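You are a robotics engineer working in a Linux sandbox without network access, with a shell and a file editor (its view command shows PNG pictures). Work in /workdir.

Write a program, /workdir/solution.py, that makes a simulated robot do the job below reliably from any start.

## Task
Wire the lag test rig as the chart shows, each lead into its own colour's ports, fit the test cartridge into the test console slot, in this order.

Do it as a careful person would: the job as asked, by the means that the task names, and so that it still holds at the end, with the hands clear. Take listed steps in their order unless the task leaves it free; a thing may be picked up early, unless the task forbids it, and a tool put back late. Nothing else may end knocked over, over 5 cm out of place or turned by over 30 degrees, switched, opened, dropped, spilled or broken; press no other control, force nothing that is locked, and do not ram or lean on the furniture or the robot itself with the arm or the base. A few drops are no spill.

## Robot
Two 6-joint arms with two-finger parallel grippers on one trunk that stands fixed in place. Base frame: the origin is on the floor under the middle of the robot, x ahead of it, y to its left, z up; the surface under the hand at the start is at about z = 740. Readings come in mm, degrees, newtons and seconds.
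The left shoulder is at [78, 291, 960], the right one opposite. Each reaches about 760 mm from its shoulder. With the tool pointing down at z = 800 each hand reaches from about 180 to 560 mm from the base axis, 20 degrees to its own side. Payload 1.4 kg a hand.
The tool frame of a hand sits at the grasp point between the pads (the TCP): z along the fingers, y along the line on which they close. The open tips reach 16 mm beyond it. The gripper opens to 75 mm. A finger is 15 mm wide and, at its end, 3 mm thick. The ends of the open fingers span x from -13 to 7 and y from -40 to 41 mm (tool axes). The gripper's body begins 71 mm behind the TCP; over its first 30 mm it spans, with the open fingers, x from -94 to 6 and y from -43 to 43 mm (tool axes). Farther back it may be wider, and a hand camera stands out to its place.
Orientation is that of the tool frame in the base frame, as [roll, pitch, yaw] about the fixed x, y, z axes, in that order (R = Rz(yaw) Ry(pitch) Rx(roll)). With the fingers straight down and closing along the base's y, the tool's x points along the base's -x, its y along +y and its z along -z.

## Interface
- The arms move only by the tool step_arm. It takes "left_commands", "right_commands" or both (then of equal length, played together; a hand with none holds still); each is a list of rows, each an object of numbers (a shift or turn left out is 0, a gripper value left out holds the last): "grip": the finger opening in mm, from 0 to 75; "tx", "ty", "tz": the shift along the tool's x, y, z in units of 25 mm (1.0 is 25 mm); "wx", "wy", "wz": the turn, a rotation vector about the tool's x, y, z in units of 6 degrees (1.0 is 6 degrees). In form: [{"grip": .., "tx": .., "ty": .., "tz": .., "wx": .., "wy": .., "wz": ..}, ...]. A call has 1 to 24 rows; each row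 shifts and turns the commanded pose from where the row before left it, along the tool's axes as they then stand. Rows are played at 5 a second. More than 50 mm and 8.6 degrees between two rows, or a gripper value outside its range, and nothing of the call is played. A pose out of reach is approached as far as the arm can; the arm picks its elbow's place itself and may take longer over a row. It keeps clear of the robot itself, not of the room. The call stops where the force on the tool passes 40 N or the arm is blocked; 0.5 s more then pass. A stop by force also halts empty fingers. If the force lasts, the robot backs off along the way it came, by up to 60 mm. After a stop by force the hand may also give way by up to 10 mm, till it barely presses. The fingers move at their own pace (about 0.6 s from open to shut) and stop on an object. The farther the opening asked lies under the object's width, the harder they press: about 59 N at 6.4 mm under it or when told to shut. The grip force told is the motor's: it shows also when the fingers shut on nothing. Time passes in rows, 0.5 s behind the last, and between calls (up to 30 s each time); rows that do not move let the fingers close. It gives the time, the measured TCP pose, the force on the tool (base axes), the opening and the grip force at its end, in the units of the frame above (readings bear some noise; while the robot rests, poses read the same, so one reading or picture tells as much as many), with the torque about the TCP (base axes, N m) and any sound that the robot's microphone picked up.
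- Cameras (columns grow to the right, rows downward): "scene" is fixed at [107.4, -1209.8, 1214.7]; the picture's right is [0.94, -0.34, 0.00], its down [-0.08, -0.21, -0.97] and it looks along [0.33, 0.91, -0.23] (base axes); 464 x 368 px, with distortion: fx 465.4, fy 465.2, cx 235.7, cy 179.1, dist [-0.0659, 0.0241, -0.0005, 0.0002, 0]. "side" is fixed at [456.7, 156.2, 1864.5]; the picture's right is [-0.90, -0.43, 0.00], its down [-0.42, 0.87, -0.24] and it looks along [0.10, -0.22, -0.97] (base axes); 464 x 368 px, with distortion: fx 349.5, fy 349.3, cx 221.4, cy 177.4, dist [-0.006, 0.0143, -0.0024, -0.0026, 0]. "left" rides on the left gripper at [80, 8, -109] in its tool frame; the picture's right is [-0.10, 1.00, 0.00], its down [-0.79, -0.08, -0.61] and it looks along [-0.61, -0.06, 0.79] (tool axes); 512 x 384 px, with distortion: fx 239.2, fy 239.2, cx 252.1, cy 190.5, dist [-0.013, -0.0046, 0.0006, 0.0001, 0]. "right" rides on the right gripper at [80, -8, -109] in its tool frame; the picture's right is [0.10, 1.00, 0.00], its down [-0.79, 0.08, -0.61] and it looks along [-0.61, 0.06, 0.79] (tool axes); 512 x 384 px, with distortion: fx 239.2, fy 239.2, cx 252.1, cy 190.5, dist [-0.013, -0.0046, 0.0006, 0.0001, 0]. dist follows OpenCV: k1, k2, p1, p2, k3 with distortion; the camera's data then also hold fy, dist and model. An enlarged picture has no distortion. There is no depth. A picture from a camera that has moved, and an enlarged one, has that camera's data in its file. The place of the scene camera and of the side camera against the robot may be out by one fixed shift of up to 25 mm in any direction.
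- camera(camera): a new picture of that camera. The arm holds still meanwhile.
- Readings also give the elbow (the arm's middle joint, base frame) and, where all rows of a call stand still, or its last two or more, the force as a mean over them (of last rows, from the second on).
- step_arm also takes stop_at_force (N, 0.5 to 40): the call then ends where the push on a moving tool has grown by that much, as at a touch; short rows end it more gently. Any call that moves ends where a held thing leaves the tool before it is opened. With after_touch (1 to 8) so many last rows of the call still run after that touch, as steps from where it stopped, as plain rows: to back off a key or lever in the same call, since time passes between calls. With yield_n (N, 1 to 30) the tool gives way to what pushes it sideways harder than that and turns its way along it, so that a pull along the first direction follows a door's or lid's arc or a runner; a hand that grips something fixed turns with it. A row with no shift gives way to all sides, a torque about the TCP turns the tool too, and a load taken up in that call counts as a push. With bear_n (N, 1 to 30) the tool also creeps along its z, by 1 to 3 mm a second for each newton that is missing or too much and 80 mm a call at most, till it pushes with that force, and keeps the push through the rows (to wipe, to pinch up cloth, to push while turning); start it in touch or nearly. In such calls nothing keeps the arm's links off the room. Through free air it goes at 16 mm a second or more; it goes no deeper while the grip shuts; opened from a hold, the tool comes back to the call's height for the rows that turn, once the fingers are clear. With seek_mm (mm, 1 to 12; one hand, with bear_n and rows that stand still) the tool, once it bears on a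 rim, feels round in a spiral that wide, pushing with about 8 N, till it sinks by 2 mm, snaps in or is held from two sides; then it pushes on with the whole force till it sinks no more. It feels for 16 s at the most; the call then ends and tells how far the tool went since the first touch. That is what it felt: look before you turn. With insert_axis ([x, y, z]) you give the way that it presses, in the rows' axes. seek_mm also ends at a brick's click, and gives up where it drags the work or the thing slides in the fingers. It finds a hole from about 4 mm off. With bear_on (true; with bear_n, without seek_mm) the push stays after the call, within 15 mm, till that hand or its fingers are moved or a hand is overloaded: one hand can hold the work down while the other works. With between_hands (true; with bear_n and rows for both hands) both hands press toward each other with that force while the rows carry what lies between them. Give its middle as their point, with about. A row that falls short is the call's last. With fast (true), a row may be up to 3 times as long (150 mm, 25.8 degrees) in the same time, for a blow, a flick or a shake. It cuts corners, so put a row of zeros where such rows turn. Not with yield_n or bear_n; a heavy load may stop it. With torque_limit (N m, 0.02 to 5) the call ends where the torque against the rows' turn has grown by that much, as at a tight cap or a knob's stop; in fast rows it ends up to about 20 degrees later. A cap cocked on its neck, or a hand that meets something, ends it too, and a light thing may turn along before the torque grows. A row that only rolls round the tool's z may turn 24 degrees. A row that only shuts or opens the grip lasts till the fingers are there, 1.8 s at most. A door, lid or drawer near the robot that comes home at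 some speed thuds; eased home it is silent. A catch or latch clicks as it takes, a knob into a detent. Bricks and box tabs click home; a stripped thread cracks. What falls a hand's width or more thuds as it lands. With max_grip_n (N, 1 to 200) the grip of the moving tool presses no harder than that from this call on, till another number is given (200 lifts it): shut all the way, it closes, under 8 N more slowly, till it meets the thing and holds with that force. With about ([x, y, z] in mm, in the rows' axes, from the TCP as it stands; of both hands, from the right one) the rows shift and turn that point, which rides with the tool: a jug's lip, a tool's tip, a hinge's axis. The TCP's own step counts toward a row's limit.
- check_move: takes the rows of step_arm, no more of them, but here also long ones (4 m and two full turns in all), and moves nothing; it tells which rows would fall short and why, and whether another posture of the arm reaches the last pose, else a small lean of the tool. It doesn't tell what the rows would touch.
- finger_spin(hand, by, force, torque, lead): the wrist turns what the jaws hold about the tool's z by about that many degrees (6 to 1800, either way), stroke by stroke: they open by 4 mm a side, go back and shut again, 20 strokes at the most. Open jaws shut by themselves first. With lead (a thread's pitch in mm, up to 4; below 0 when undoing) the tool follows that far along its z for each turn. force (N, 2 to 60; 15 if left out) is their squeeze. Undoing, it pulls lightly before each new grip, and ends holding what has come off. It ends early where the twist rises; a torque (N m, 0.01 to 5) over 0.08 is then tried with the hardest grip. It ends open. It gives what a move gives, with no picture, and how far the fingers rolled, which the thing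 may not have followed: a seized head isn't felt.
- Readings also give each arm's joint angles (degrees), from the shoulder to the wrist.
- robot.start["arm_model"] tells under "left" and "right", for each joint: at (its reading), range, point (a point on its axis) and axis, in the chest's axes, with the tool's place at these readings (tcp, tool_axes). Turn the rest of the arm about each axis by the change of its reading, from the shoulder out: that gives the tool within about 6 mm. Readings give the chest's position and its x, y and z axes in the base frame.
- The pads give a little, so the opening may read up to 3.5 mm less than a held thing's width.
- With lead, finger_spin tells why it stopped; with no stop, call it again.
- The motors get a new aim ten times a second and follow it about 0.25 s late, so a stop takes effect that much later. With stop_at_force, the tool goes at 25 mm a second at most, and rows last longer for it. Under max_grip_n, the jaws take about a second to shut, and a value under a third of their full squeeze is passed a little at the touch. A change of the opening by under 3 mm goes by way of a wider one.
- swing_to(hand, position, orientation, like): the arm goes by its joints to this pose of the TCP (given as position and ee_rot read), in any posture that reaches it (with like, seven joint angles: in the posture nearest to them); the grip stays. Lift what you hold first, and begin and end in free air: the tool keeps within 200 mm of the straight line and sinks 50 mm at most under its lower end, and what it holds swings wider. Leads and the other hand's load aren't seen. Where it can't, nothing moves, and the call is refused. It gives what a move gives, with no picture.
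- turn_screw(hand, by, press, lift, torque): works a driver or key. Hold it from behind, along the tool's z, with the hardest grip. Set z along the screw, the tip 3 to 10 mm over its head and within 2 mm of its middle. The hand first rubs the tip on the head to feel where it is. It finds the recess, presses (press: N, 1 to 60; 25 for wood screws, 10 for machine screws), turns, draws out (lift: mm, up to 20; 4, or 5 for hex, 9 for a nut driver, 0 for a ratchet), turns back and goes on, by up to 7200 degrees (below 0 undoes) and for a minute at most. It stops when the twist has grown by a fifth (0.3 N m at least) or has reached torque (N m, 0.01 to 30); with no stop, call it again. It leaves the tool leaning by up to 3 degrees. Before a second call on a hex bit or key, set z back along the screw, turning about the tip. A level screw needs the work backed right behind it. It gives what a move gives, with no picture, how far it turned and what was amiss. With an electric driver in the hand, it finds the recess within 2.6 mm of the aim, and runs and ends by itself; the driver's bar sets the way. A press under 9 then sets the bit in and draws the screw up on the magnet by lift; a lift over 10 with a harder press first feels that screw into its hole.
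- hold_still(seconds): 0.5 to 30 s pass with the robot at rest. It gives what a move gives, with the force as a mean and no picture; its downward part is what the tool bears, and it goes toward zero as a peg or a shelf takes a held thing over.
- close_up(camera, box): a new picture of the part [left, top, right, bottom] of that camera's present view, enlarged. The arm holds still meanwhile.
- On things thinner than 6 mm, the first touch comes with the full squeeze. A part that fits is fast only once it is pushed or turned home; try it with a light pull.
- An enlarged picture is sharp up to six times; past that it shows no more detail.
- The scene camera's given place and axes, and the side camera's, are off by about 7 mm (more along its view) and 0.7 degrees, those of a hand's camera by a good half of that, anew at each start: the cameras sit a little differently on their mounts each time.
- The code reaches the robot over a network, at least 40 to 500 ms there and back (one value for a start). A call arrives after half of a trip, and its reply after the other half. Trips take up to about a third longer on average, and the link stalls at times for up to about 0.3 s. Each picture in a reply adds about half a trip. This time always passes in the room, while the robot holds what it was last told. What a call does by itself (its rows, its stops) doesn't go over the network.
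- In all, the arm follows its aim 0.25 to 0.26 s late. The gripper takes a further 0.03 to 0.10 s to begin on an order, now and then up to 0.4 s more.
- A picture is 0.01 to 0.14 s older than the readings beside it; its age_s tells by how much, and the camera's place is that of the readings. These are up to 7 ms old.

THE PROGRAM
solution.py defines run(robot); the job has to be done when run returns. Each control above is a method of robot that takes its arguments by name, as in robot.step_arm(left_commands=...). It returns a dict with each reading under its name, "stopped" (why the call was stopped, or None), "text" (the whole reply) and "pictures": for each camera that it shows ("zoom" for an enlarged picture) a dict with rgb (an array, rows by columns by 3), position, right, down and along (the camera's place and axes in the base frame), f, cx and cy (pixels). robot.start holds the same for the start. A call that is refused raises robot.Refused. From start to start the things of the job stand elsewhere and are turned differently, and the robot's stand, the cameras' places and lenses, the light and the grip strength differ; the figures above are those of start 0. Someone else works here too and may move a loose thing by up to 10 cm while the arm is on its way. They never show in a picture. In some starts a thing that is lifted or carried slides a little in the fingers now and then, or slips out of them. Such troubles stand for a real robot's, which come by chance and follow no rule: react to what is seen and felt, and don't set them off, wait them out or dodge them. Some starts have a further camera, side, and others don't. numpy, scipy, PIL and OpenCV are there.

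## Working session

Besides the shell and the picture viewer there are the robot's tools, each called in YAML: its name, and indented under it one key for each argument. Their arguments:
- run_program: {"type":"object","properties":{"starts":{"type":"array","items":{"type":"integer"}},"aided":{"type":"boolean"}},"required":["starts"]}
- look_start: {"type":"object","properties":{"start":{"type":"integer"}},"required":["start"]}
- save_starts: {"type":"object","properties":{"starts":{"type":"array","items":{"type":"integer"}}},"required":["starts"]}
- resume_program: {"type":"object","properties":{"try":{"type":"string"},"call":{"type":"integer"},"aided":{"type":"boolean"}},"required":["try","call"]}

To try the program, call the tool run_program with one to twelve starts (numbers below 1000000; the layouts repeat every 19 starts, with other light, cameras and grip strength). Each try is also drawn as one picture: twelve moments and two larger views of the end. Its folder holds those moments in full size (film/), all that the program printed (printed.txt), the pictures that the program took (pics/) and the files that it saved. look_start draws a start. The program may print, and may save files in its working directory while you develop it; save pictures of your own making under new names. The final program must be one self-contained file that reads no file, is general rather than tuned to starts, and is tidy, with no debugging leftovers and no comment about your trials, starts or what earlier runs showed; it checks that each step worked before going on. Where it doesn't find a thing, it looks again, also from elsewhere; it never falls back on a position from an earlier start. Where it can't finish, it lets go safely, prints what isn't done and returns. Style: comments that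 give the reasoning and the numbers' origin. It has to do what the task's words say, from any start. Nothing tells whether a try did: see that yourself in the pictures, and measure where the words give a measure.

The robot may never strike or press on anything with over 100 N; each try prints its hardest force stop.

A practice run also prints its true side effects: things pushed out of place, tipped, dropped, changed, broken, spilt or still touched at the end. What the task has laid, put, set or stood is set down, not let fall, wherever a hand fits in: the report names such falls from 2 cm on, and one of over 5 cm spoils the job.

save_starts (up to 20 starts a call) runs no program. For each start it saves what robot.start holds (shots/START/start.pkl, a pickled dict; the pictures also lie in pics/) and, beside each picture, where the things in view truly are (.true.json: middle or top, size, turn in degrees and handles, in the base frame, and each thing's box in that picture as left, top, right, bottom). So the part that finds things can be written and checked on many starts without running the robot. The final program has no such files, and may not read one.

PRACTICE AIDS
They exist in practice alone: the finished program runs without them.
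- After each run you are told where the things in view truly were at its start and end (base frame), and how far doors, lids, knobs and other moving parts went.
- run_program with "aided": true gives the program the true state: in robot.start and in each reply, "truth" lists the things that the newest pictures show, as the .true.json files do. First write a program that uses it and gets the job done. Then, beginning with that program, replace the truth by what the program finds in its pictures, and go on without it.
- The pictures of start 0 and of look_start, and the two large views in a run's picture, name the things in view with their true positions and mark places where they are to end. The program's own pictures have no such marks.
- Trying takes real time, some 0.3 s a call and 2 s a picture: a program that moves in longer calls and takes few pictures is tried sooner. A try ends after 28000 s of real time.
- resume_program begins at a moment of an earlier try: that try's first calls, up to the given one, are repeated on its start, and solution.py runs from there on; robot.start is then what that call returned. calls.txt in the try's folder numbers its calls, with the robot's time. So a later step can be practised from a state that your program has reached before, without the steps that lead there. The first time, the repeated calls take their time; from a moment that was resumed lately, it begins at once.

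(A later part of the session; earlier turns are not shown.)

```bash
cd /workdir && ls && wc -l src/*.py dev/*.py && cat src/a_head.py src/b_arm.py
```

```text
build.py
dev
mont.py
pics
runs
shots
solution.py
src
start0
tmp
   89 src/a_head.py
  196 src/b_arm.py
   88 src/c_picture.py
  211 src/d_rig.py
   92 src/e_edges.py
   23 src/f_plug.py
   49 src/m_job.py
   19 dev/exp1.py
   44 dev/fitkin.py
   28 dev/hooks.py
   28 dev/kin.py
   52 dev/lib0.py
   15 dev/mont.py
   92 dev/sfm.py
  797 dev/sol.py
   30 dev/test_cal.py
   15 dev/util.py
 1868 total
"""Wire the lag test rig (seven leads, fourteen plugs), then fit the test cartridge.

The arms' readings are some degrees off, so the program first calibrates both arms on the rig's
own port rings and goes on refining that with every picture of them. Each plug is measured where
it lies, again in the fingers, and is then steered to its hole in enlarged pictures that show pin
and ring together. Lengths are mm, angles degrees, forces N. Sizes of things were measured in
enlarged pictures; where things stand is always found anew.
"""
import itertools

import cv2
import numpy as np
from scipy import ndimage
from scipy.spatial import cKDTree

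X, Y, Z = np.eye(3)

# ---------------------------------------------------------------------------- the things' sizes
# The rig's frame: origin on the bench under the first port, x into the fronts, y to the left.
# The ports in the chart's order, with each one's distance to the right of the first.
PORTS = [("yellow", 0), ("white", 36),
         ("yellow", 135), ("white", 169), ("green", 219), ("blue", 253), ("red", 287),
         ("green", 357), ("blue", 391), ("red", 425), ("black", 487), ("purple", 523),
         ("black", 600), ("purple", 636)]
PORT_HEIGHT = 28.0
# Radii at which a port changes colour: hole, metal rim, casing, coloured ring, grey border.
RING_EDGES = np.array([2.3, 2.9, 4.5, 8.3, 9.1])
# Hues with the bench balanced to BENCH_RGB; white and black are told by brightness.
HUES = {"red": 2, "yellow": 49, "green": 128, "blue": 226, "purple": 274}
BENCH_RGB = np.array([0.54, 0.50, 0.43], np.float32)


class Failed(Exception):
    """A step did not work; the message says what was seen or felt."""


# ------------------------------------------------------------------------------------- geometry
def rot(vector):
    """Rotation matrix of a rotation vector in degrees."""
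    return cv2.Rodrigues(np.radians(np.asarray(vector, float)))[0]


def rotvec(matrix):
    """Rotation vector in degrees; cv2 rounds tiny turns to zero, so those are read off directly."""
    sine = (matrix - matrix.T)[[2, 0, 1], [1, 2, 0]] / 2
    small = norm(sine) < 1e-3 and np.trace(matrix) > 0
    return np.degrees(sine if small else cv2.Rodrigues(matrix)[0].ravel())


def norm(v):
    return np.linalg.norm(v, axis=-1)


def unit(v):
    return v / np.maximum(norm(v), 1e-9)[..., None]


def wrap(angle):
    return (angle + 180) % 360 - 180


def heading(v):
    return np.degrees(np.arctan2(v[1], v[0]))


def level(yaw):
    """The level unit vector with that heading."""
    return np.array([np.cos(np.radians(yaw)), np.sin(np.radians(yaw)), 0.0])


def orthonormal(matrix):
    u, _, v = np.linalg.svd(matrix)
    return u @ v


def hand_axes(pitch, yaw=0.0, roll=0.0):
    """Tool axes with the fingers raised by pitch from straight down toward the heading yaw."""
    return rot(yaw * Z) @ rot(roll * X) @ rot(-pitch * Y) @ np.diag([-1.0, 1.0, -1.0])


def grid(origin, axis_a, values_a, axis_b, values_b):
    """Points of a plane: rows run along axis_a, columns along axis_b."""
    return origin + values_a[:, None, None] * axis_a + values_b[None, :, None] * axis_b


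def box_corners(low, high):
    return np.array(list(itertools.product(*zip(low, high))), float)


# --------------------------------------------------------------------------------------- an arm
JOINTS = [0, 1, 3, 4, 5, 6]                     # the third of the seven listed joints is a dummy
# Identified from the gap between commanded and read angles, in free air and pressing on the bench.
STIFFNESS = np.radians([80, 80, 80, 10, 10, 10])            # N m per degree
FRICTION = np.array([0.35, 1.3, 1.0, 0.65, 0.6, 0.6])       # degrees of lag before a joint moves
DAMPING = np.array([0, 0, 0, 0.15, 0.15, 0.15])             # s by which the wrist trails the rest
# Identified by comparing the readings with camera poses from pictures: behind the motor each
# joint has some play (degrees) and gives elastically (degrees per N m).
PLAY = np.array([0.14, 0, 0, 0, 0.2, 0.05])
GIVE = np.array([0.06, 0.035, 0.02, 0.2, 0.2, 0.5])
ROW_TIME = 0.2
# The finger's outline in the tool's x and z with its thickness there, as two convex pieces.
FINGER = [[(6, 16, 3), (-4, 16, 3), (6, -8, 8.5), (-23, -8, 8.5)],
          [(6, -8, 8.5), (-23, -8, 8.5), (6, -52, 25), (-66, -45, 24), (-94, -52, 25),
           (6, -71, 25), (-94, -71, 25)]]


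def finger_pieces(gap):
    """Corner points (tool frame) of the convex pieces of both fingers at that opening."""
    return [np.array([(x, side * (gap / 2 + outer * thick), z)
                      for x, z, thick in piece for outer in (0, 1)])
            for side in (-1, 1) for piece in FINGER]


class Arm:
    """Kinematics and joint-space control of one arm. Poses are true ones unless called read."""

    def __init__(self, robot, side):
        self.robot, self.side = robot, side
        model = robot.start["arm_model"][side]
        chest = np.round(robot.start["chest position"])
        self.zero = np.array(model["at"])[JOINTS]
        self.points = np.array(model["point"])[JOINTS] + chest
        self.axes = unit(np.array(model["axis"])[JOINTS])
        self.tcp = np.array(model["tcp"]) + chest
        self.tool = orthonormal(np.array(model["tool_axes"]).T)
        self.low, self.high = (np.array(model["range"])[JOINTS] + [3, -3]).T
        self.low[2] = 18.0                      # the elbow is straight at 14 and is stopped at 16
        first = robot.start["pictures"][side]
        self.mount = self.tool.T @ (first["position"] - self.tcp)
        self.mount_axes = self.tool.T @ camera_axes(first)
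        # Calibrated errors: joint zeros (6), camera shift (3), camera turn (3), extra play (6).
        self.errors = np.zeros(18)
        self.lag = np.array([-FRICTION, FRICTION])          # when last moving down, and up
        self.command = (self.tcp.copy(), self.tool.copy())
        self.q_command = self.zero.copy()
        self.take(robot.start)

    def forward(self, q):
        """TCP, tool axes, and each joint's axis and a point on it, at the joint angles q."""
        turn, shift, axes, points = np.eye(3), np.zeros(3), [], []
        for axis, point, angle in zip(self.axes, self.points, q - self.zero):
            axes.append(turn @ axis)
            points.append(turn @ point + shift)
            step = rot(axis * angle)
            shift, turn = shift + turn @ (point - step @ point), turn @ step
        return turn @ self.tcp + shift, turn @ self.tool, np.array(axes), np.array(points)

    def jacobian(self, q, point=np.zeros(3)):
        """Shift of a tool point (mm) and turn of the tool (degrees) per degree of each joint."""
        p, r, axes, points = self.forward(q)
        return np.vstack([np.radians(np.cross(axes, p + r @ point - points)).T, axes.T])

    def inverse(self, p, r, q):
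        """Joint angles near q for that pose, or None if it is out of reach."""
        for _ in range(40):
            now, axes = self.forward(q)[:2]
            miss = np.r_[p - now, rotvec(r @ axes.T)]
            if abs(miss).max() < 0.01:
                return q
            j = self.jacobian(q)
            step = np.linalg.solve(j.T @ j + 1e-4 * np.eye(6), j.T @ miss)
            q = np.clip(q + step / max(1, abs(step).max() / 20), self.low - 3, self.high + 3)
        return None

    def weight_torque(self, q):
        """What the motors need to carry the arm; rough link masses (kg) are good enough."""
        p, r, axes, at = self.forward(q)
        masses = [(1.5, (at[1] + at[2]) / 2), (1.0, (at[2] + at[3]) / 2), (0.45, at[4]),
                  (0.4, at[5]), (0.7, p + r @ [-40, 0, -80])]
        torque = np.zeros(6)
        for n, (mass, centre) in enumerate(masses, 2):
            torque[:n] += (np.cross(centre - at[:n], mass * 9.81e-3 * Z) * axes[:n]).sum(1)
        return torque

    def misreading(self, torque):
        """True minus read joint angles under those motor torques."""
        return self.errors[:6] - (PLAY + self.errors[12:]) * np.tanh(torque / 0.2) - GIVE * torque

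    def motor_torque(self, q):
        return self.weight_torque(q) + STIFFNESS * (self.q_command - q)

    def pose(self):
        return self.forward(self.q + self.misreading(self.motor_torque(self.q)))[:2]

    def angles_for(self, p, r, near=None):
        """The readings at which the hand truly has that pose, or None if out of reach."""
        q = self.inverse(p, r, self.q if near is None else near)
        if q is None:
            return None
        q = q - self.misreading(self.weight_torque(q))
        return q if np.all((q > self.low) & (q < self.high)) else None

    def take(self, reply):
        self.reply = reply
        self.q = np.array(reply[self.side + "_joint angles"])[JOINTS]
        self.gap = reply[self.side + "_finger_gap"]
        self.force = np.array(reply[self.side + "_wrist_force"])

    def play(self, commands, grip=None, rest=2):
        """Command these joint angles, one a row, then let the slow wrist come to rest."""
        rows, (p, r) = [], self.command
        for q in commands:
            goal, axes = self.forward(np.clip(q, self.low - 1, self.high + 1))[:2]
            shift, turn = goal - p, rotvec(r.T @ axes)
            parts = int(max(norm(shift) / 48, norm(turn) / 8.3)) + 1    # a row's limits
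            for _ in range(parts):
                values = np.r_[r.T @ shift / 25, turn / 6] / parts
                rows.append(dict(zip(("tx", "ty", "tz", "wx", "wy", "wz"), map(float, values))))
                r = r @ rot(turn / parts)
            p, self.q_command = goal, np.clip(q, self.low - 1, self.high + 1)
        rows += [{"tx": 0.0} for _ in range(rest)]
        if grip is not None:
            rows[0]["grip"] = float(grip)
        self.command = (p, r)
        for first in range(0, len(rows), 24):
            self.take(self.robot.step_arm(**{self.side + "_commands": rows[first:first + 24]}))
            if self.reply["stopped"] or "out of reach" in self.reply["text"]:
                # The robot then goes on from about where the tool has got to.
                self.q_command, self.command = self.q, self.forward(self.q)[:2]
                log("STOP", self.reply["text"][:1200])  # DEV
                raise Failed(f"{self.side} arm: {self.reply['stopped'] or 'out of reach'}")

    def grip(self, opening):
        self.play([], grip=opening, rest=2)

    def load(self, force, point, q=None):
        """How far the command must lead each joint for a tool point to press with that force."""
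        lever = np.degrees(self.jacobian(self.q if q is None else q, point)[:3]) / 1000
        return lever.T @ force / STIFFNESS

    def follow(self, path, grip=None, rest=2):
        """Move the joints along path, leading each by its friction in the way that it goes."""
        commands, before = [], self.q
        lead = np.clip(self.q_command - self.q, *self.lag)
        for q in path:
            step = q - before
            wanted = np.where(step > 0, self.lag[1], self.lag[0])
            lead = np.where(abs(step) > 0.02, wanted, 0.8 * lead)
            commands.append(q + lead + DAMPING * step / ROW_TIME)
            before = q
        start = self.q
        self.play(commands + [path[-1] + lead], grip, rest - 1)
        # A joint that has just slid to rest in free air shows its present friction.
        slid = ((self.q - start) * np.sign(step) > 0.15) & (abs(step) > 0.02)
        seen = np.clip((self.q_command - self.q) * np.sign(step), 0.3 * FRICTION, 1.5 * FRICTION)
        for joint in np.flatnonzero(slid):
            way = int(step[joint] > 0)
            self.lag[way, joint] += 0.5 * (seen[joint] * np.sign(step[joint]) - self.lag[way, joint])

    def move(self, *poses, grip=None, step=30.0, rest=2):
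        """Go through the poses (position, axes) in straight lines, by step mm a row."""
        (p, r), q, path = self.pose(), self.q, []
        for goal, axes in poses:
            turn = rotvec(axes @ r.T)
            parts = int(max(norm(goal - p) / step, norm(turn) / 6)) + 1
            for share in np.arange(1, parts + 1) / parts:
                found = self.angles_for(p + share * (goal - p), rot(share * turn) @ r, q)
                if found is not None:
                    q = found
                    path.append(q)
                elif share == 1:
                    raise Failed(f"the {self.side} hand cannot reach {np.round(goal)}")
            p, r = goal, axes
        self.follow(path, grip, rest)

    def nudge(self, shift, turn=np.zeros(3), point=np.zeros(3)):
        """A small correction of a tool point. Heavy joints stick and jump, so they are spared."""
        j = self.jacobian(self.q, point)
        weights = np.array([1, 1, 1, 0.5, 0.5, 0.5])
        spare = np.diag([0.3, 0.6, 0.3, 0.05, 0.05, 0.1]) * min(1, 3 / max(norm(shift), 1e-6))
        step = np.linalg.lstsq(np.vstack([weights[:, None] * j, spare]),
                               np.r_[weights * np.r_[shift, turn], np.zeros(6)], rcond=None)[0]
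        self.follow([self.q + step])

    def settle(self, target, axes, point=np.zeros(3), tolerance=1.0, tries=4):
        """Nudge till the readings put the tool point on target."""
        for _ in range(tries):
            p, r = self.pose()
            shift, turn = target - p - r @ point, rotvec(axes @ r.T)
            log("  settle", shift, turn)  # DEV
            if norm(shift) < tolerance and norm(turn) < 1.5:
                break
            self.nudge(shift, turn, point)
```

```bash
cd /workdir && cat src/c_picture.py src/d_rig.py
```

```text
# ------------------------------------------------------------------------------------- pictures
def camera_axes(data):
    return orthonormal(np.array([data["right"], data["down"], data["along"]], float).T)


class Picture:
    """A hand camera's picture, with the arm's state when it was taken."""

    def __init__(self, data, arm):
        self.arm, self.gap = arm, arm.gap
        self.rgb = np.asarray(data["rgb"], np.float32)
        self.size = np.array(self.rgb.shape[1::-1])
        self.focal = np.array([data["f"], data.get("fy", data["f"])])
        self.centre = np.array([data["cx"], data["cy"]])
        self.dist = data.get("dist", np.zeros(5))
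        # The camera's place is told more finely than the joint angles, so these are taken from it.
        axes = camera_axes(data) @ arm.mount_axes.T
        q = arm.inverse(data["position"] - axes @ arm.mount, axes, arm.q)
        self.q = arm.q = arm.q if q is None else q
        self.torque = arm.motor_torque(self.q)
        self.wobble = np.zeros(6)               # joint errors of this picture alone
        self.place()

    def place(self):
        """Work out where hand and camera truly were, from the present calibration."""
        arm = self.arm
        self.true_q = self.q + arm.misreading(self.torque) + self.wobble
        self.tcp, self.tool = arm.forward(self.true_q)[:2]
        self.eye = self.tcp + self.tool @ (arm.mount + arm.errors[6:9])
        self.axes = self.tool @ rot(arm.errors[9:12]) @ arm.mount_axes

    def from_tool(self, points):
        return self.tcp + np.asarray(points, float) @ self.tool.T

    def to_tool(self, points):
        return (points - self.tcp) @ self.tool

    def project(self, points):
        local = (points - self.eye) @ self.axes
        x, y = np.moveaxis(local[..., :2] / np.maximum(local[..., 2:], 1.0), -1, 0)
        k1, k2, p1, p2, _ = self.dist
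        r2 = np.minimum(x * x + y * y, 2.5)     # past the picture's corner the lens model folds back
        near = r2 < 2.5
        radial = 1 + k1 * r2 + k2 * r2 * r2
        u = x * radial + near * (2 * p1 * x * y + p2 * (r2 + 2 * x * x))
        v = y * radial + near * (2 * p2 * x * y + p1 * (r2 + 2 * y * y))
        return np.stack([u, v], -1) * self.focal + self.centre

    def scale(self, point):
        """Pixels per mm at that point."""
        return self.focal[0] / max((point - self.eye) @ self.axes[:, 2], 1.0)

    def sample(self, pixels, image=None):
        """Values at a two-dimensional array of pixel places; zero outside the picture."""
        pixels = np.clip(pixels, -9, 9999).astype(np.float32)
        return cv2.remap(self.rgb if image is None else image, pixels, None, cv2.INTER_LINEAR)

    def cover(self, pieces, margin):
        """Mask of what convex pieces (corner points) hide, grown by margin pixels."""
        mask = np.zeros(self.rgb.shape[:2], np.uint8)
        for corners in pieces:
            hull = cv2.convexHull(np.clip(self.project(corners), -9999, 9999).round().astype(np.int32))
            cv2.fillConvexPoly(mask, hull, 1)
            cv2.polylines(mask, [hull], True, 1, 2 * int(margin) + 1)
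        return mask

    def clear(self, margin=1.0, also=()):
        """1 where the room is seen, 0 on the own gripper (grown by margin mm) and on `also`."""
        body = box_corners((-94, -48, -95), (6, 48, -62))
        pieces = [self.from_tool(piece) for piece in finger_pieces(self.gap) + [body]]
        mask = 1 - self.cover(pieces + list(also), margin * self.scale(self.tcp))
        mask[[0, -1]] = mask[:, [0, -1]] = 0
        return mask.astype(np.float32)


def hue_strength(rgb, colour):
    """Saturation where a white-balanced pixel has that lead's hue, falling to 0 at 30 degrees off."""
    hue, saturation, value = np.moveaxis(cv2.cvtColor(rgb.astype(np.float32), cv2.COLOR_RGB2HSV), -1, 0)
    match = np.clip(2 - abs(wrap(hue - HUES[colour])) / (8 if colour == "yellow" else 15), 0, 1)
    return match * saturation * np.clip(value / 0.15, 0, 1)


def peaks(score, floor, spacing):
    """Index tuples of the local maxima above floor, best first."""
    found = np.argwhere((score > floor) & (score == ndimage.maximum_filter(score, spacing)))
    return sorted(map(tuple, found), key=lambda index: -score[index])


# ---------------------------------------------------------------- the rig, and calibration on it
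class Rig:
    """Where the rig stands and how both arms misread: one least-squares fit to all sightings."""

    # Spread of the unknowns before any picture. The rig: x, y, bench height, heading. An arm: as
    # Arm.errors, from the robot's description (2 to 6 degrees in all; camera 4 mm, 0.4 degrees).
    RIG_SPREAD = [100, 300, 4, 10]
    ARM_SPREAD = [1.5, 0.7, 0.7, 1.5, 1.5, 1.5] + [4] * 3 + [0.5] * 3 + [0.05, 0, 0, 0, 0.05, 0.05]
    WOBBLE = np.array([0.04, 0.03, 0.03, 0.05, 0.07, 0.07])     # what the arm's model leaves over

    def __init__(self, arms):
        self.arms = arms
        self.guess = np.array([560.0, 0, 740, 0])   # at the edge of reach, on the bench, facing us
        self.pose = self.guess.copy()
        self.sightings = []
        self.bench_rgb = {}

    @property
    def axes(self):
        return rot(self.pose[3] * Z)

    @property
    def bench(self):
        return self.pose[2]

    def world(self, points):
        return self.pose[:3] + np.asarray(points, float) @ self.axes.T

    def local(self, points):
        return (points - self.pose[:3]) @ self.axes

    def port(self, index):
        return self.world([0, -PORTS[index][1], PORT_HEIGHT])

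    def balanced(self, picture):
        """The picture with its camera's colour cast and brightness taken out."""
        return picture.rgb / self.bench_rgb[picture.arm] * BENCH_RGB

    def learn_bench_colour(self, picture):
        points = grid(picture.eye * [1, 1, 0] + self.bench * Z, X, np.arange(0, 250, 3.0),
                      Y, np.arange(-120, 120, 3.0))
        pixels = picture.project(points)
        seen = (picture.sample(pixels, picture.clear(6)) > 0.99) & (self.local(points)[..., 0] < -50)
        self.bench_rgb[picture.arm] = np.median(picture.sample(pixels)[seen], 0)

    def linearise(self, picture, points, pixels, on_tool):
        """Pixel misses of one sighting, and their slopes by the unknowns and by the wobble."""
        arm = picture.arm
        picture.wobble = np.zeros(6)
        picture.place()
        at = picture.from_tool(points) if on_tool else self.world(points)
        seen = picture.project(at)
        by_point = np.stack([picture.project(at + 0.01 * axis) - seen for axis in (X, Y, Z)], -1) * 100

        def turning(axes, centres):
            return np.radians(np.cross(axes, at[:, None] - centres)).transpose(0, 2, 1)

        slopes = np.zeros((len(at), 2, 4 + 18 * len(self.arms)))
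        by_joint = np.zeros((len(at), 2, 6))
        if not on_tool:
            by_joint = -by_point @ turning(*arm.forward(picture.true_q)[2:])
            slopes[..., :4] = np.dstack([by_point, by_point @ turning(Z[None], self.pose[:3])])
        first = 4 + 18 * self.arms.index(arm)
        slopes[..., first:first + 18] = np.dstack(
            [by_joint, -by_point @ picture.tool, -by_point @ turning(picture.tool.T, picture.eye),
             -by_joint * np.tanh(picture.torque / 0.2)])
        return (pixels - seen).ravel(), slopes.reshape(2 * len(at), -1), by_joint.reshape(-1, 6)

    def add(self, picture, points, pixels, noise, on_tool=False):
        """Take in points (rig frame, or tool frame) seen at pixels, and fit everything anew."""
        self.sightings.append((picture, np.array(points, float), np.array(pixels), noise, on_tool,
                               np.ones(2 * len(points))))
        spread = np.array(self.RIG_SPREAD + self.ARM_SPREAD * len(self.arms)) + 1e-4
        for round_ in range(8):
            now = np.concatenate([self.pose - self.guess] + [arm.errors for arm in self.arms])
            normal, pull, parts = np.diag(spread ** -2), -now / spread ** 2, []
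            for shot, where, seen, sigma, fixed, trust in self.sightings:
                miss, slopes, by_joint = self.linearise(shot, where, seen, fixed)
                weight = np.linalg.inv(np.diag(sigma ** 2 / trust)
                                       + by_joint * self.WOBBLE ** 2 @ by_joint.T)
                normal += slopes.T @ weight @ slopes
                pull += slopes.T @ weight @ miss
                parts.append((miss, slopes, by_joint, weight))
            step = np.linalg.solve(normal, pull)
            self.pose = self.pose + step[:4]
            for arm, change in zip(self.arms, step[4:].reshape(-1, 18)):
                arm.errors = arm.errors + change
            change = 0
            for (shot, _, _, sigma, _, trust), (miss, slopes, by_joint, weight) in zip(self.sightings, parts):
                miss = miss - slopes @ step
                shot.wobble = self.WOBBLE ** 2 * (by_joint.T @ weight @ miss)
                shot.place()
                if round_:                      # a ring that was mistaken loses its say
                    new = 1 / (1 + ((miss - by_joint @ shot.wobble) / (3 * sigma)) ** 2)
                    change, trust[:] = max(change, abs(new - trust).max()), new
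                shot.left_over = miss - by_joint @ shot.wobble  # DEV
            if round_ and abs(step).max() < 0.05 and change < 0.1:
                break
        self.cov = np.linalg.inv(normal)  # DEV

    def match_rings(self, picture):
        """Pixels of coloured rings by port index, found without knowing where the rig stands.

        The picture is redrawn on the plane of the fronts. However wrong the pose, the row of
        rings then maps to the ports' spacing by a projective map of a line, fixed by any three.
        """
        _, across, up = self.axes.T
        foot = self.world([0, self.local(picture.eye)[1], 0])
        points = grid(foot, up, np.arange(-50.0, 110), -across, np.arange(-420.0, 420))
        pixels = picture.project(points)
        front = picture.sample(pixels, self.balanced(picture) * picture.clear(4)[..., None])
        radius = np.hypot(*np.mgrid[-15:16, -15:16])
        ring, around = (radius > 4.5) & (radius < 8.3), (radius > 11) & (radius < 15) | (radius < 2)
        kernel = (ring / ring.sum() - 2 * around / around.sum()).astype(np.float32)
        spots = []
        for colour in HUES:
            score = cv2.filter2D(hue_strength(front, colour), -1, kernel)
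            spots += [(colour, spot) for spot in peaks(score, 0.2, 21)[:4]]
        pairs = [(index, spot) for colour, spot in spots
                 for index, port in enumerate(PORTS) if port[0] == colour]
        if len(pairs) < 8:
            return {}
        along = np.array([PORTS[index][1] for index, _ in pairs], float)
        row, column = np.array([spot for _, spot in pairs], float).T
        best, best_score = [], 0
        for three in map(list, itertools.combinations(np.argsort(along), 3)):
            ratio = np.diff(column[three]) / np.maximum(np.diff(along[three]), 1e-6)
            if ratio.min() < 0.6 or ratio.max() > 1.6:
                continue
            s, u = along[three], column[three]
            a, b, c = np.linalg.solve(np.c_[s, np.ones(3), -s * u], u)
            line = np.polyfit(u, row[three], 1)
            miss = np.hypot((a * along + b) / (c * along + 1) - column, np.polyval(line, column) - row)
            score = np.maximum(1 - (miss / 4) ** 2, 0).sum()
            if score > best_score and abs(line[0]) < 0.25 and abs(c) < 1e-3:
                best, best_score = np.flatnonzero(miss < 4), score
        return {pairs[k][0]: pixels[pairs[k][1]] for k in best} if len(best) >= 5 else {}

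    def fit_ring(self, picture, index, clear, reach):
        """The exact pixel of a port's middle, looked for within reach mm; None if it isn't seen.

        The middle is the point about which six rings of one colour each explain the patch best.
        """
        _, across, up = self.axes.T
        centre = self.port(index)
        scale = picture.scale(centre)
        pitch, blur = max(0.2, 0.5 / scale), max(0.12, 0.75 / scale)
        steps = np.arange(-10.5 - reach, 10.5 + reach, pitch)
        pixels = picture.project(grid(centre, across, steps, up, steps))
        seen = picture.sample(pixels, clear) > 0.99
        colours = picture.sample(pixels)[seen]
        places = np.stack(np.meshgrid(steps, steps, indexing="ij"), -1)[seen]
        enough = 0.3 * np.pi * (10.5 / pitch) ** 2

        def explain(middle, softness, stride=1, trust=None):
            offset = places[::stride] - middle
            radius = norm(offset)
            inside = radius < 10.5
            if inside.sum() * stride < enough:
                return None
            offset, radius, values = offset[inside], radius[inside], colours[::stride][inside]
            edge = np.tanh((radius[:, None] - RING_EDGES) / (1.25 * softness))
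            basis = np.c_[edge, np.ones(len(edge))]
            weighted = basis.T * (1 if trust is None else trust[inside])
            levels = np.linalg.solve(weighted @ basis + np.diag([0.3] * 5 + [0]), weighted @ values)
            rest = values - basis @ levels
            slope = (1 - edge ** 2) / (1.25 * softness) @ levels[:5]
            return rest.var(0).sum() / (values.var(0).sum() + 1), inside, rest, slope, unit(offset)

        shifts = np.arange(-reach, reach + 0.1, 0.75)
        tried = [(explain(np.array(m), max(blur, 0.4), 3), m) for m in itertools.product(shifts, shifts)]
        tried = [(fit[0], m) for fit, m in tried if fit is not None]
        if not tried:
            return None
        middle, trust = np.array(min(tried)[1]), np.ones(len(places))
        for softness in [max(blur, 0.4)] * 3 + [blur] * 5:
            fit = explain(middle, softness, trust=trust)
            if fit is None:
                return None
            unexplained, inside, rest, slope, outward = fit
            trust[inside] = 1 / (1 + (norm(rest) / (4 * np.median(norm(rest)))) ** 2)
            normal = outward.T * (trust[inside] * (slope ** 2).sum(1)) @ outward + np.eye(2)
            middle = middle - np.linalg.solve(normal, outward.T @ (trust[inside] * (slope * rest).sum(1)))
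        log("  ring", index, middle, round(unexplained, 2), lvl=2)  # DEV
        if unexplained > 0.35 or abs(middle).max() > reach + 0.75:
            return None
        return picture.project(centre + middle[0] * across + middle[1] * up)

    def sight(self, picture, hidden=(), search=False):
        """Improve the calibration with the rings in a picture; returns the ports that were seen."""
        if search:
            rough = self.match_rings(picture)
            if not rough:
                return []
            self.add(picture, [self.local(self.port(i)) for i in rough], list(rough.values()), 1.5)
            self.sightings.pop()
        clear = picture.clear(5 if search else 1, hidden)
        found = {}
        for index in range(len(PORTS)):
            sight_line = self.port(index) - picture.eye
            pixel = picture.project(self.port(index))
            facing = unit(sight_line) @ self.axes[:, 0]
            if facing > 0.45 and norm(sight_line) < 480 and np.all(abs(pixel / picture.size - 0.5) < 0.5):
                found[index] = self.fit_ring(picture, index, clear, 3.0)
        found = {index: pixel for index, pixel in found.items() if pixel is not None}
        if found:
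            noise = 0.25 + 0.06 * picture.scale(self.port(min(found)))
            self.add(picture, [self.local(self.port(i)) for i in found], list(found.values()), noise)
        return list(found)
```

```bash
cd /workdir && cat src/e_edges.py src/f_plug.py src/m_job.py dev/hooks.py dev/exp1.py dev/util.py dev/lib0.py build.py
```

```text
# ------------------------------------------------------------------- fitting shapes to outlines
def outline(picture, pieces, spacing=4.0):
    """Points along the outline of convex pieces (corner points), every few pixels.

    Returns the points, the outline's outward normals in the picture, and the piece of each.
    """
    pixels = [picture.project(piece).astype(np.float32) for piece in pieces]
    hulls = [cv2.convexHull(flat, returnPoints=False).ravel() for flat in pixels]
    points, normals, owners = [], [], []
    for k, (piece, flat, hull) in enumerate(zip(pieces, pixels, hulls)):
        loop = np.r_[hull, hull[0]]
        run = np.r_[0, np.cumsum(norm(np.diff(flat[loop], axis=0)))]
        at = np.arange(0, run[-1], spacing)

        def along(values, places):
            return np.stack([np.interp(places % run[-1], run, v) for v in values[loop].T], -1)

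        normal = unit(along(flat, at + 1) - along(flat, at - 1))[:, ::-1] * [1, -1]
        outside = along(flat, at) + 1.5 * normal
        free = np.ones(len(at), bool)
        for other in set(range(len(pieces))) - {k}:
            corners = pixels[other][hulls[other]]
            outward = (np.roll(corners, -1, 0) - corners)[:, ::-1] * [1, -1]
            free &= (outside @ outward.T > (corners * outward).sum(1)).any(1)
        points.append(along(piece, at)[free])
        normals.append(normal[free])
        owners.append(np.full(free.sum(), k))
    return np.vstack(points), np.vstack(normals), np.concatenate(owners)


def edge_offsets(picture, pixels, normals, reach, clear):
    """Along each normal: offset of the likeliest edge within reach, its contrast, and if seen."""
    steps = np.arange(-np.ceil(reach) - 2, np.ceil(reach) + 2.1, 0.5)
    across = normals[:, ::-1] * [1, -1]
    lines = pixels[:, None] + steps[:, None] * normals[:, None]
    # Square roots, so that an edge between two dark things counts too.
    profile = np.sqrt(sum(picture.sample(lines + k * across[:, None]) for k in (-1.3, 0, 1.3)) / 3)
    change = norm(profile[:, 4:] - profile[:, :-4])
    steps = steps[2:-2]
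    crest = (change[:, 1:-1] >= change[:, :-2]) & (change[:, 1:-1] >= change[:, 2:])
    best = 1 + (crest * np.tanh(change[:, 1:-1] / 3) * np.exp(-(steps[1:-1] / reach) ** 2)).argmax(1)
    before, top, after = (change[np.arange(len(best)), best + k] for k in (-1, 0, 1))
    fine = np.clip((after - before) / np.maximum(2 * top - before - after, 1e-3), -1, 1) / 4
    seen = picture.sample(pixels[:, None] + [[-2], [2]] * normals[:, None], clear).min(1) > 0.99
    return steps[best] + fine, top, seen


class Fit:
    """A shape's parameters moved till its edges lie on those of one or more pictures.

    place(picture, values) gives the shape's (origin, axes); edges(picture, origin, axes) gives
    points, normals and part numbers; views are (picture, mask) pairs; spread says how well the
    start values are known, and reach (mm) how far off the edges may be at first.
    """

    def __init__(self, views, place, edges, start, spread, reach):
        values, spread = np.array(start, float), np.array(spread, float)
        for narrowing in (1, 0.7, 0.5, 0.3, 0.15, 0, 0):
            rows = []
            for picture, clear in views:
                origin, axes = place(picture, values)
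                points, normals, parts = edges(picture, origin, axes)
                pixels, own = picture.project(points), (points - origin) @ axes
                width = max(2.0, narrowing * reach * picture.scale(origin))
                offset, contrast, seen = edge_offsets(picture, pixels, normals, width, clear)
                slopes = []
                for change in 0.01 * np.eye(len(values)):
                    origin, axes = place(picture, values + change)
                    slopes.append(100 * ((picture.project(origin + own @ axes.T) - pixels) * normals).sum(1))
                rows.append(np.c_[offset, contrast, np.full(len(seen), width), parts,
                                  np.transpose(slopes)][seen])
                drawn = (pixels + offset[:, None] * normals)[seen]  # DEV
            rows = np.vstack(rows)
            (offset, contrast, width, parts), slopes = rows[:, :4].T, rows[:, 4:]
            step = np.zeros(len(values))
            for softness in (1, 0.6, 0.4, 0.3, 0.3):
                weight = np.tanh(contrast) ** 2 / (1 + ((offset - slopes @ step) / (softness * width)) ** 2) ** 2
                weight = weight / width         # neighbouring points err alike: each counts less
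                normal = slopes.T * weight @ slopes + np.diag(spread ** -2)
                step = np.linalg.solve(normal, slopes.T @ (weight * offset) + (start - values) / spread ** 2)
            values = values + step
        self.values, self.parts = values, parts
        self.doubt = np.sqrt(np.diag(np.linalg.inv(normal)))
        self.good = (abs(offset - slopes @ step) < 1.3) & (contrast > 0.45)
        dbg("fit", views, [p.project(edges(p, *place(p, values))[0]) for p, _ in views], drawn, self)  # DEV

    def share(self, *parts):
        """The share of those parts' outline in view (all, if none is named) that lies on an edge."""
        mine = np.isin(self.parts, parts or self.parts)
        return self.good[mine].sum() / max(mine.sum(), 6)


# ---------------------------------------------------------------------------------------- plugs
# A plug as (distance behind the pin's tip, radius): pin, gold collar, body, strain relief.
PIN, COLLAR, BODY, RELIEF = range(4)
PLUG = [[(0, 0.1), (0.2, 0.75), (0.7, 1.3), (1.6, 1.6), (10, 1.6)],
        [(10, 4.1), (14, 4.1)],
        [(14, 5.2), (16, 6), (34, 6), (38, 4.2)],
        [(38, 3.8), (50, 2.6)]]
CIRCLE = np.array([[0, np.cos(a), np.sin(a)] for a in np.radians(np.arange(0, 360, 10))])
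PLUG_PIECES = [np.vstack([radius * CIRCLE - back * X for back, radius in part]) for part in PLUG]


def plug_axes(yaw, rise=0.0):
    return rot(yaw * Z) @ rot(-rise * Y)


def plug_pieces(tip, axes):
    return [tip + piece @ axes.T for piece in PLUG_PIECES]


def plug_outline(picture, tip, axes):
    return outline(picture, plug_pieces(tip, axes), 3.0)


# -------------------------------------------------------------------------------------- the job
class Job:
    def __init__(self, robot):
        self.robot = robot
        self.left, self.right = Arm(robot, "left"), Arm(robot, "right")
        self.rig = Rig([self.left, self.right])

    # ---- looking
    def look(self, arm):
        return Picture(self.robot.camera(camera=arm.side)["pictures"][arm.side], arm)

    def preview(self, arm):
        """The geometry of the picture that the hand's camera would give now."""
        p, r = arm.forward(arm.q)[:2]
        right, down, along = (r @ arm.mount_axes).T
        return Picture(dict(self.robot.start["pictures"][arm.side], position=p + r @ arm.mount,
                            right=right, down=down, along=along), arm)

    def zoom(self, arm, point, times):
        view = self.preview(arm)
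        half = view.size / times / 2
        middle = np.clip(view.project(point), half, view.size - half)
        box = [int(round(v)) for v in np.r_[middle - half, middle + half]]
        return Picture(self.robot.close_up(camera=arm.side, box=box)["pictures"]["zoom"], arm)

    def park(self, arm):
        side = 1 if arm is self.left else -1
        p, r = arm.pose()
        arm.move((np.array([min(p[0], 440), p[1], max(p[2], 900)]), r),
                 (np.array([300.0, 400 * side, 970]), hand_axes(5)), step=45)

    def survey(self, arm):
        side = 1 if arm is self.left else -1
        middle = 30 + 170 * side
        views = [(390, 0, 920, 15, 0), (460, 90, 870, 32, -25), (440, -110, 870, 20, 25),
                 (470, -170, 840, 30, -10), (360, -60, 950, 0, 0), (470, 60, 860, 25, 10),
                 (370, 130, 930, 5, -30)]
        pictures = []
        for x, y, z, pitch, yaw in views:
            arm.move((np.array([x, middle + side * y, z], float), hand_axes(pitch, side * yaw)),
                     grip=4, step=45, rest=3)
            pictures.append(self.look(arm))
            if arm not in self.rig.bench_rgb:
                self.rig.learn_bench_colour(pictures[0])
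            seen = self.rig.sight(pictures[-1], search=True)
            log("survey", arm.side, seen, self.rig.pose)  # DEV
        return pictures


import pickle as _pickle, time as _time, traceback as _tb
np.set_printoptions(precision=2,suppress=True,linewidth=220)
cv2.setNumThreads(1)
LOG={'f':None,'lvl':1,'n':0,'dbg':None}
def log(*a,lvl=1):
    a=[round(float(x),2) if isinstance(x,(float,np.floating)) else x for x in a]
    if LOG['f']: print(f"[{LOG['n']}]",*a,file=LOG['f'],flush=True)
    elif lvl<=LOG['lvl']: print(f"[{LOG['n']}]",*a)
def dbg(name,*a):
    if LOG['dbg']: LOG['dbg'](name,*a)
class _Rec:
    def __init__(s,robot):
        s.r=robot; s.start=robot.start; s.Refused=robot.Refused; s.f=open('log.pkl','wb'); s.last=robot.start
        _pickle.dump(('start',{},robot.start,None),s.f); LOG['f']=open('log.txt','w')
    def __getattr__(s,n):
        def f(**k):
            r=getattr(s.r,n)(**k); s.last=r; LOG['n']+=1
            _pickle.dump((n,k,r,None),s.f); s.f.flush()
            for key in r:
                if 'sound' in key.lower() or 'heard' in key.lower(): log('SOUND',key,r[key])
            return r
        return f
if 'run' in globals():
    _run=run
    def run(robot):
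        t=_time.time()
        try: _run(_Rec(robot))
        finally: log('END real',_time.time()-t,'cpu',_time.process_time())
def run(robot):
    robot=_Rec(robot);j=Job(robot);keep=[]
    for arm in (j.right,j.left):
        j.park(j.left if arm is j.right else j.right)
        j.survey(arm)
        for g in (62,35,12):
            arm.grip(g);p,r=arm.pose()
            keep.append(('finger',j.zoom(arm,p+r@[0,0,5],4 if g>40 else 6)))
    T=[t for t in robot.last['truth'] if t['name']=='blue plug'][0];c=np.array(T['centre']);c[2]=j.rig.bench+6
    for pitch,yaw,h in((-20,-80,45),(0,-45,25),(25,0,15)):
        R=hand_axes(pitch,T['yaw']+90+yaw)
        try: arm.move((c+[0,0,110],R),(c+[0,0,h+16]+25*level(T['yaw']+90+yaw)*(pitch<0),R),grip=50,rest=3)
        except Failed as e: log(e);continue
        keep.append(('plug',j.zoom(arm,c,5),c,T['yaw']+90))
        j.rig.sight(j.look(arm))
    for k in keep:k[1].place()
    for a in j.rig.arms: a.robot=None;log(a.errors)
    out=[(k[0],k[1].arm.side,{n:v for n,v in k[1].__dict__.items() if n!='arm'},*k[2:]) for k in keep]
    _pickle.dump((out,j.rig.pose,{a.side:a.errors for a in j.rig.arms},np.sqrt(np.diag(j.rig.cov))),open('out.pkl','wb'))
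import sys; sys.path.insert(0,'/workdir/dev')
from sol import *
import sol,pickle,glob
from lib0 import load
from mont import mont
def draw(pic,*sets,scale=1.5,crop=None,gamma=0.8):
    im=(255*(pic.rgb/255)**gamma).astype(np.uint8)[...,::-1];o=np.zeros(2)
    if crop is not None:
        c,s=crop;o=np.clip(np.array(c)-s/2,0,np.maximum(pic.size-s,0)).astype(int);im=im[o[1]:o[1]+s,o[0]:o[0]+s]
    im=cv2.resize(im,None,fx=scale,fy=scale,interpolation=cv2.INTER_CUBIC)
    for pts,col in zip(sets,[(255,0,255),(0,255,0),(255,255,0),(0,0,255)]):
        for u in (np.array(pts).reshape(-1,2)-o+.5)*scale-.5:
            u=np.round(u).astype(int)
            if 0<=u[0]<im.shape[1] and 0<=u[1]<im.shape[0]: im[u[1],u[0]]=col;im[u[1],u[0]-1]=col
    return im
import numpy as np, time, pickle
from scipy.spatial.transform import Rotation as Ro
np.set_printoptions(precision=2,suppress=True,linewidth=200)
def rpy(a): return Ro.from_euler('xyz',a,degrees=True).as_matrix()
def to_rpy(R): return Ro.from_matrix(R).as_euler('xyz',degrees=True)
def rv(v): return Ro.from_rotvec(v,degrees=True).as_matrix()
def to_rv(R): return Ro.from_matrix(R).as_rotvec(degrees=True)
DOWN=np.diag([-1.,1,-1])
def tool(pitch,yaw=0,roll=0): return rv([0,0,yaw])@rv([roll,0,0])@rv([0,-pitch,0])@DOWN
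class Rec:
    def __init__(s,robot):
        s.r=robot; s.start=robot.start; s.Refused=robot.Refused; s.f=open('log.pkl','wb'); s.last=robot.start; s.tag=None
        pickle.dump(('start',{},robot.start,None),s.f)
    def __getattr__(s,n):
        def f(**k):
            r=getattr(s.r,n)(**k)
            if 'left_position' in r: s.last=r
            pickle.dump((n,k,r,s.tag),s.f); s.f.flush()
            return r
        return f
class Arm:
    def __init__(s,robot,side):
        s.robot=robot; s.side=side; s.p,s.R=s.read()
    def get(s,k): return np.array(s.robot.last[s.side+'_'+k])
    def read(s): return s.get('position'),rpy(s.get('ee_rot'))
    def rows(s,p,R,step=25,turn=6,n=1):
        dw=to_rv(s.R.T@R); dp=np.array(p,float)-s.p
        n=int(max(n,np.ceil(np.linalg.norm(dp)/step),np.ceil(np.linalg.norm(dw)/turn)))
        rows=[]
        for i in range(n):
            t=s.R.T@dp/n/25; w=dw/n/6
            rows.append(dict(zip(('tx','ty','tz','wx','wy','wz'),map(float,(*t,*w)))))
            s.R=s.R@rv(dw/n)
        s.p=np.array(p,float)
        return rows
    def play(s,rows,**k):
        for i in range(0,len(rows),24):
            r=s.robot.step_arm(**{s.side+'_commands':rows[i:i+24]},**k)
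            if r['stopped']: print('STOPPED',r['stopped']); break
        return r
    def go(s,p=None,R=None,step=25,turn=6,still=0,grip=None,**k):
        rows=s.rows(s.p if p is None else p,s.R if R is None else R,step,turn)+[{'tx':0}]*still
        if grip is not None: rows[0]['grip']=grip
        return s.play(rows,**k)
    def show(s,tag=''):
        p,R=s.read(); print(tag,s.robot.last['t'],'p',p,'e',p-s.p,'r',to_rv(R@s.R.T),'F',s.get('wrist_force'),'gap',s.get('finger_gap'),s.get('grip_force'))
def load(f):
    o=[]
    with open(f,'rb') as h:
        while True:
            try:o.append(pickle.load(h))
            except EOFError: return o
import glob,sys,re
final='--final' in sys.argv
extra=[a for a in sys.argv[1:] if a.endswith('.py')]
src=''.join(open(f).read() for f in sorted(glob.glob('/workdir/src/*.py')))
if final:
    src=''.join(l for l in src.splitlines(True) if not l.rstrip().endswith('# DEV')).rstrip()+'\n'
else:
    src+='\n'+open('/workdir/dev/hooks.py').read()
    for f in extra: src+='\n'+open(f).read()
    open('/workdir/dev/sol.py','w').write(src)
open('/workdir/solution.py','w').write(src)
```

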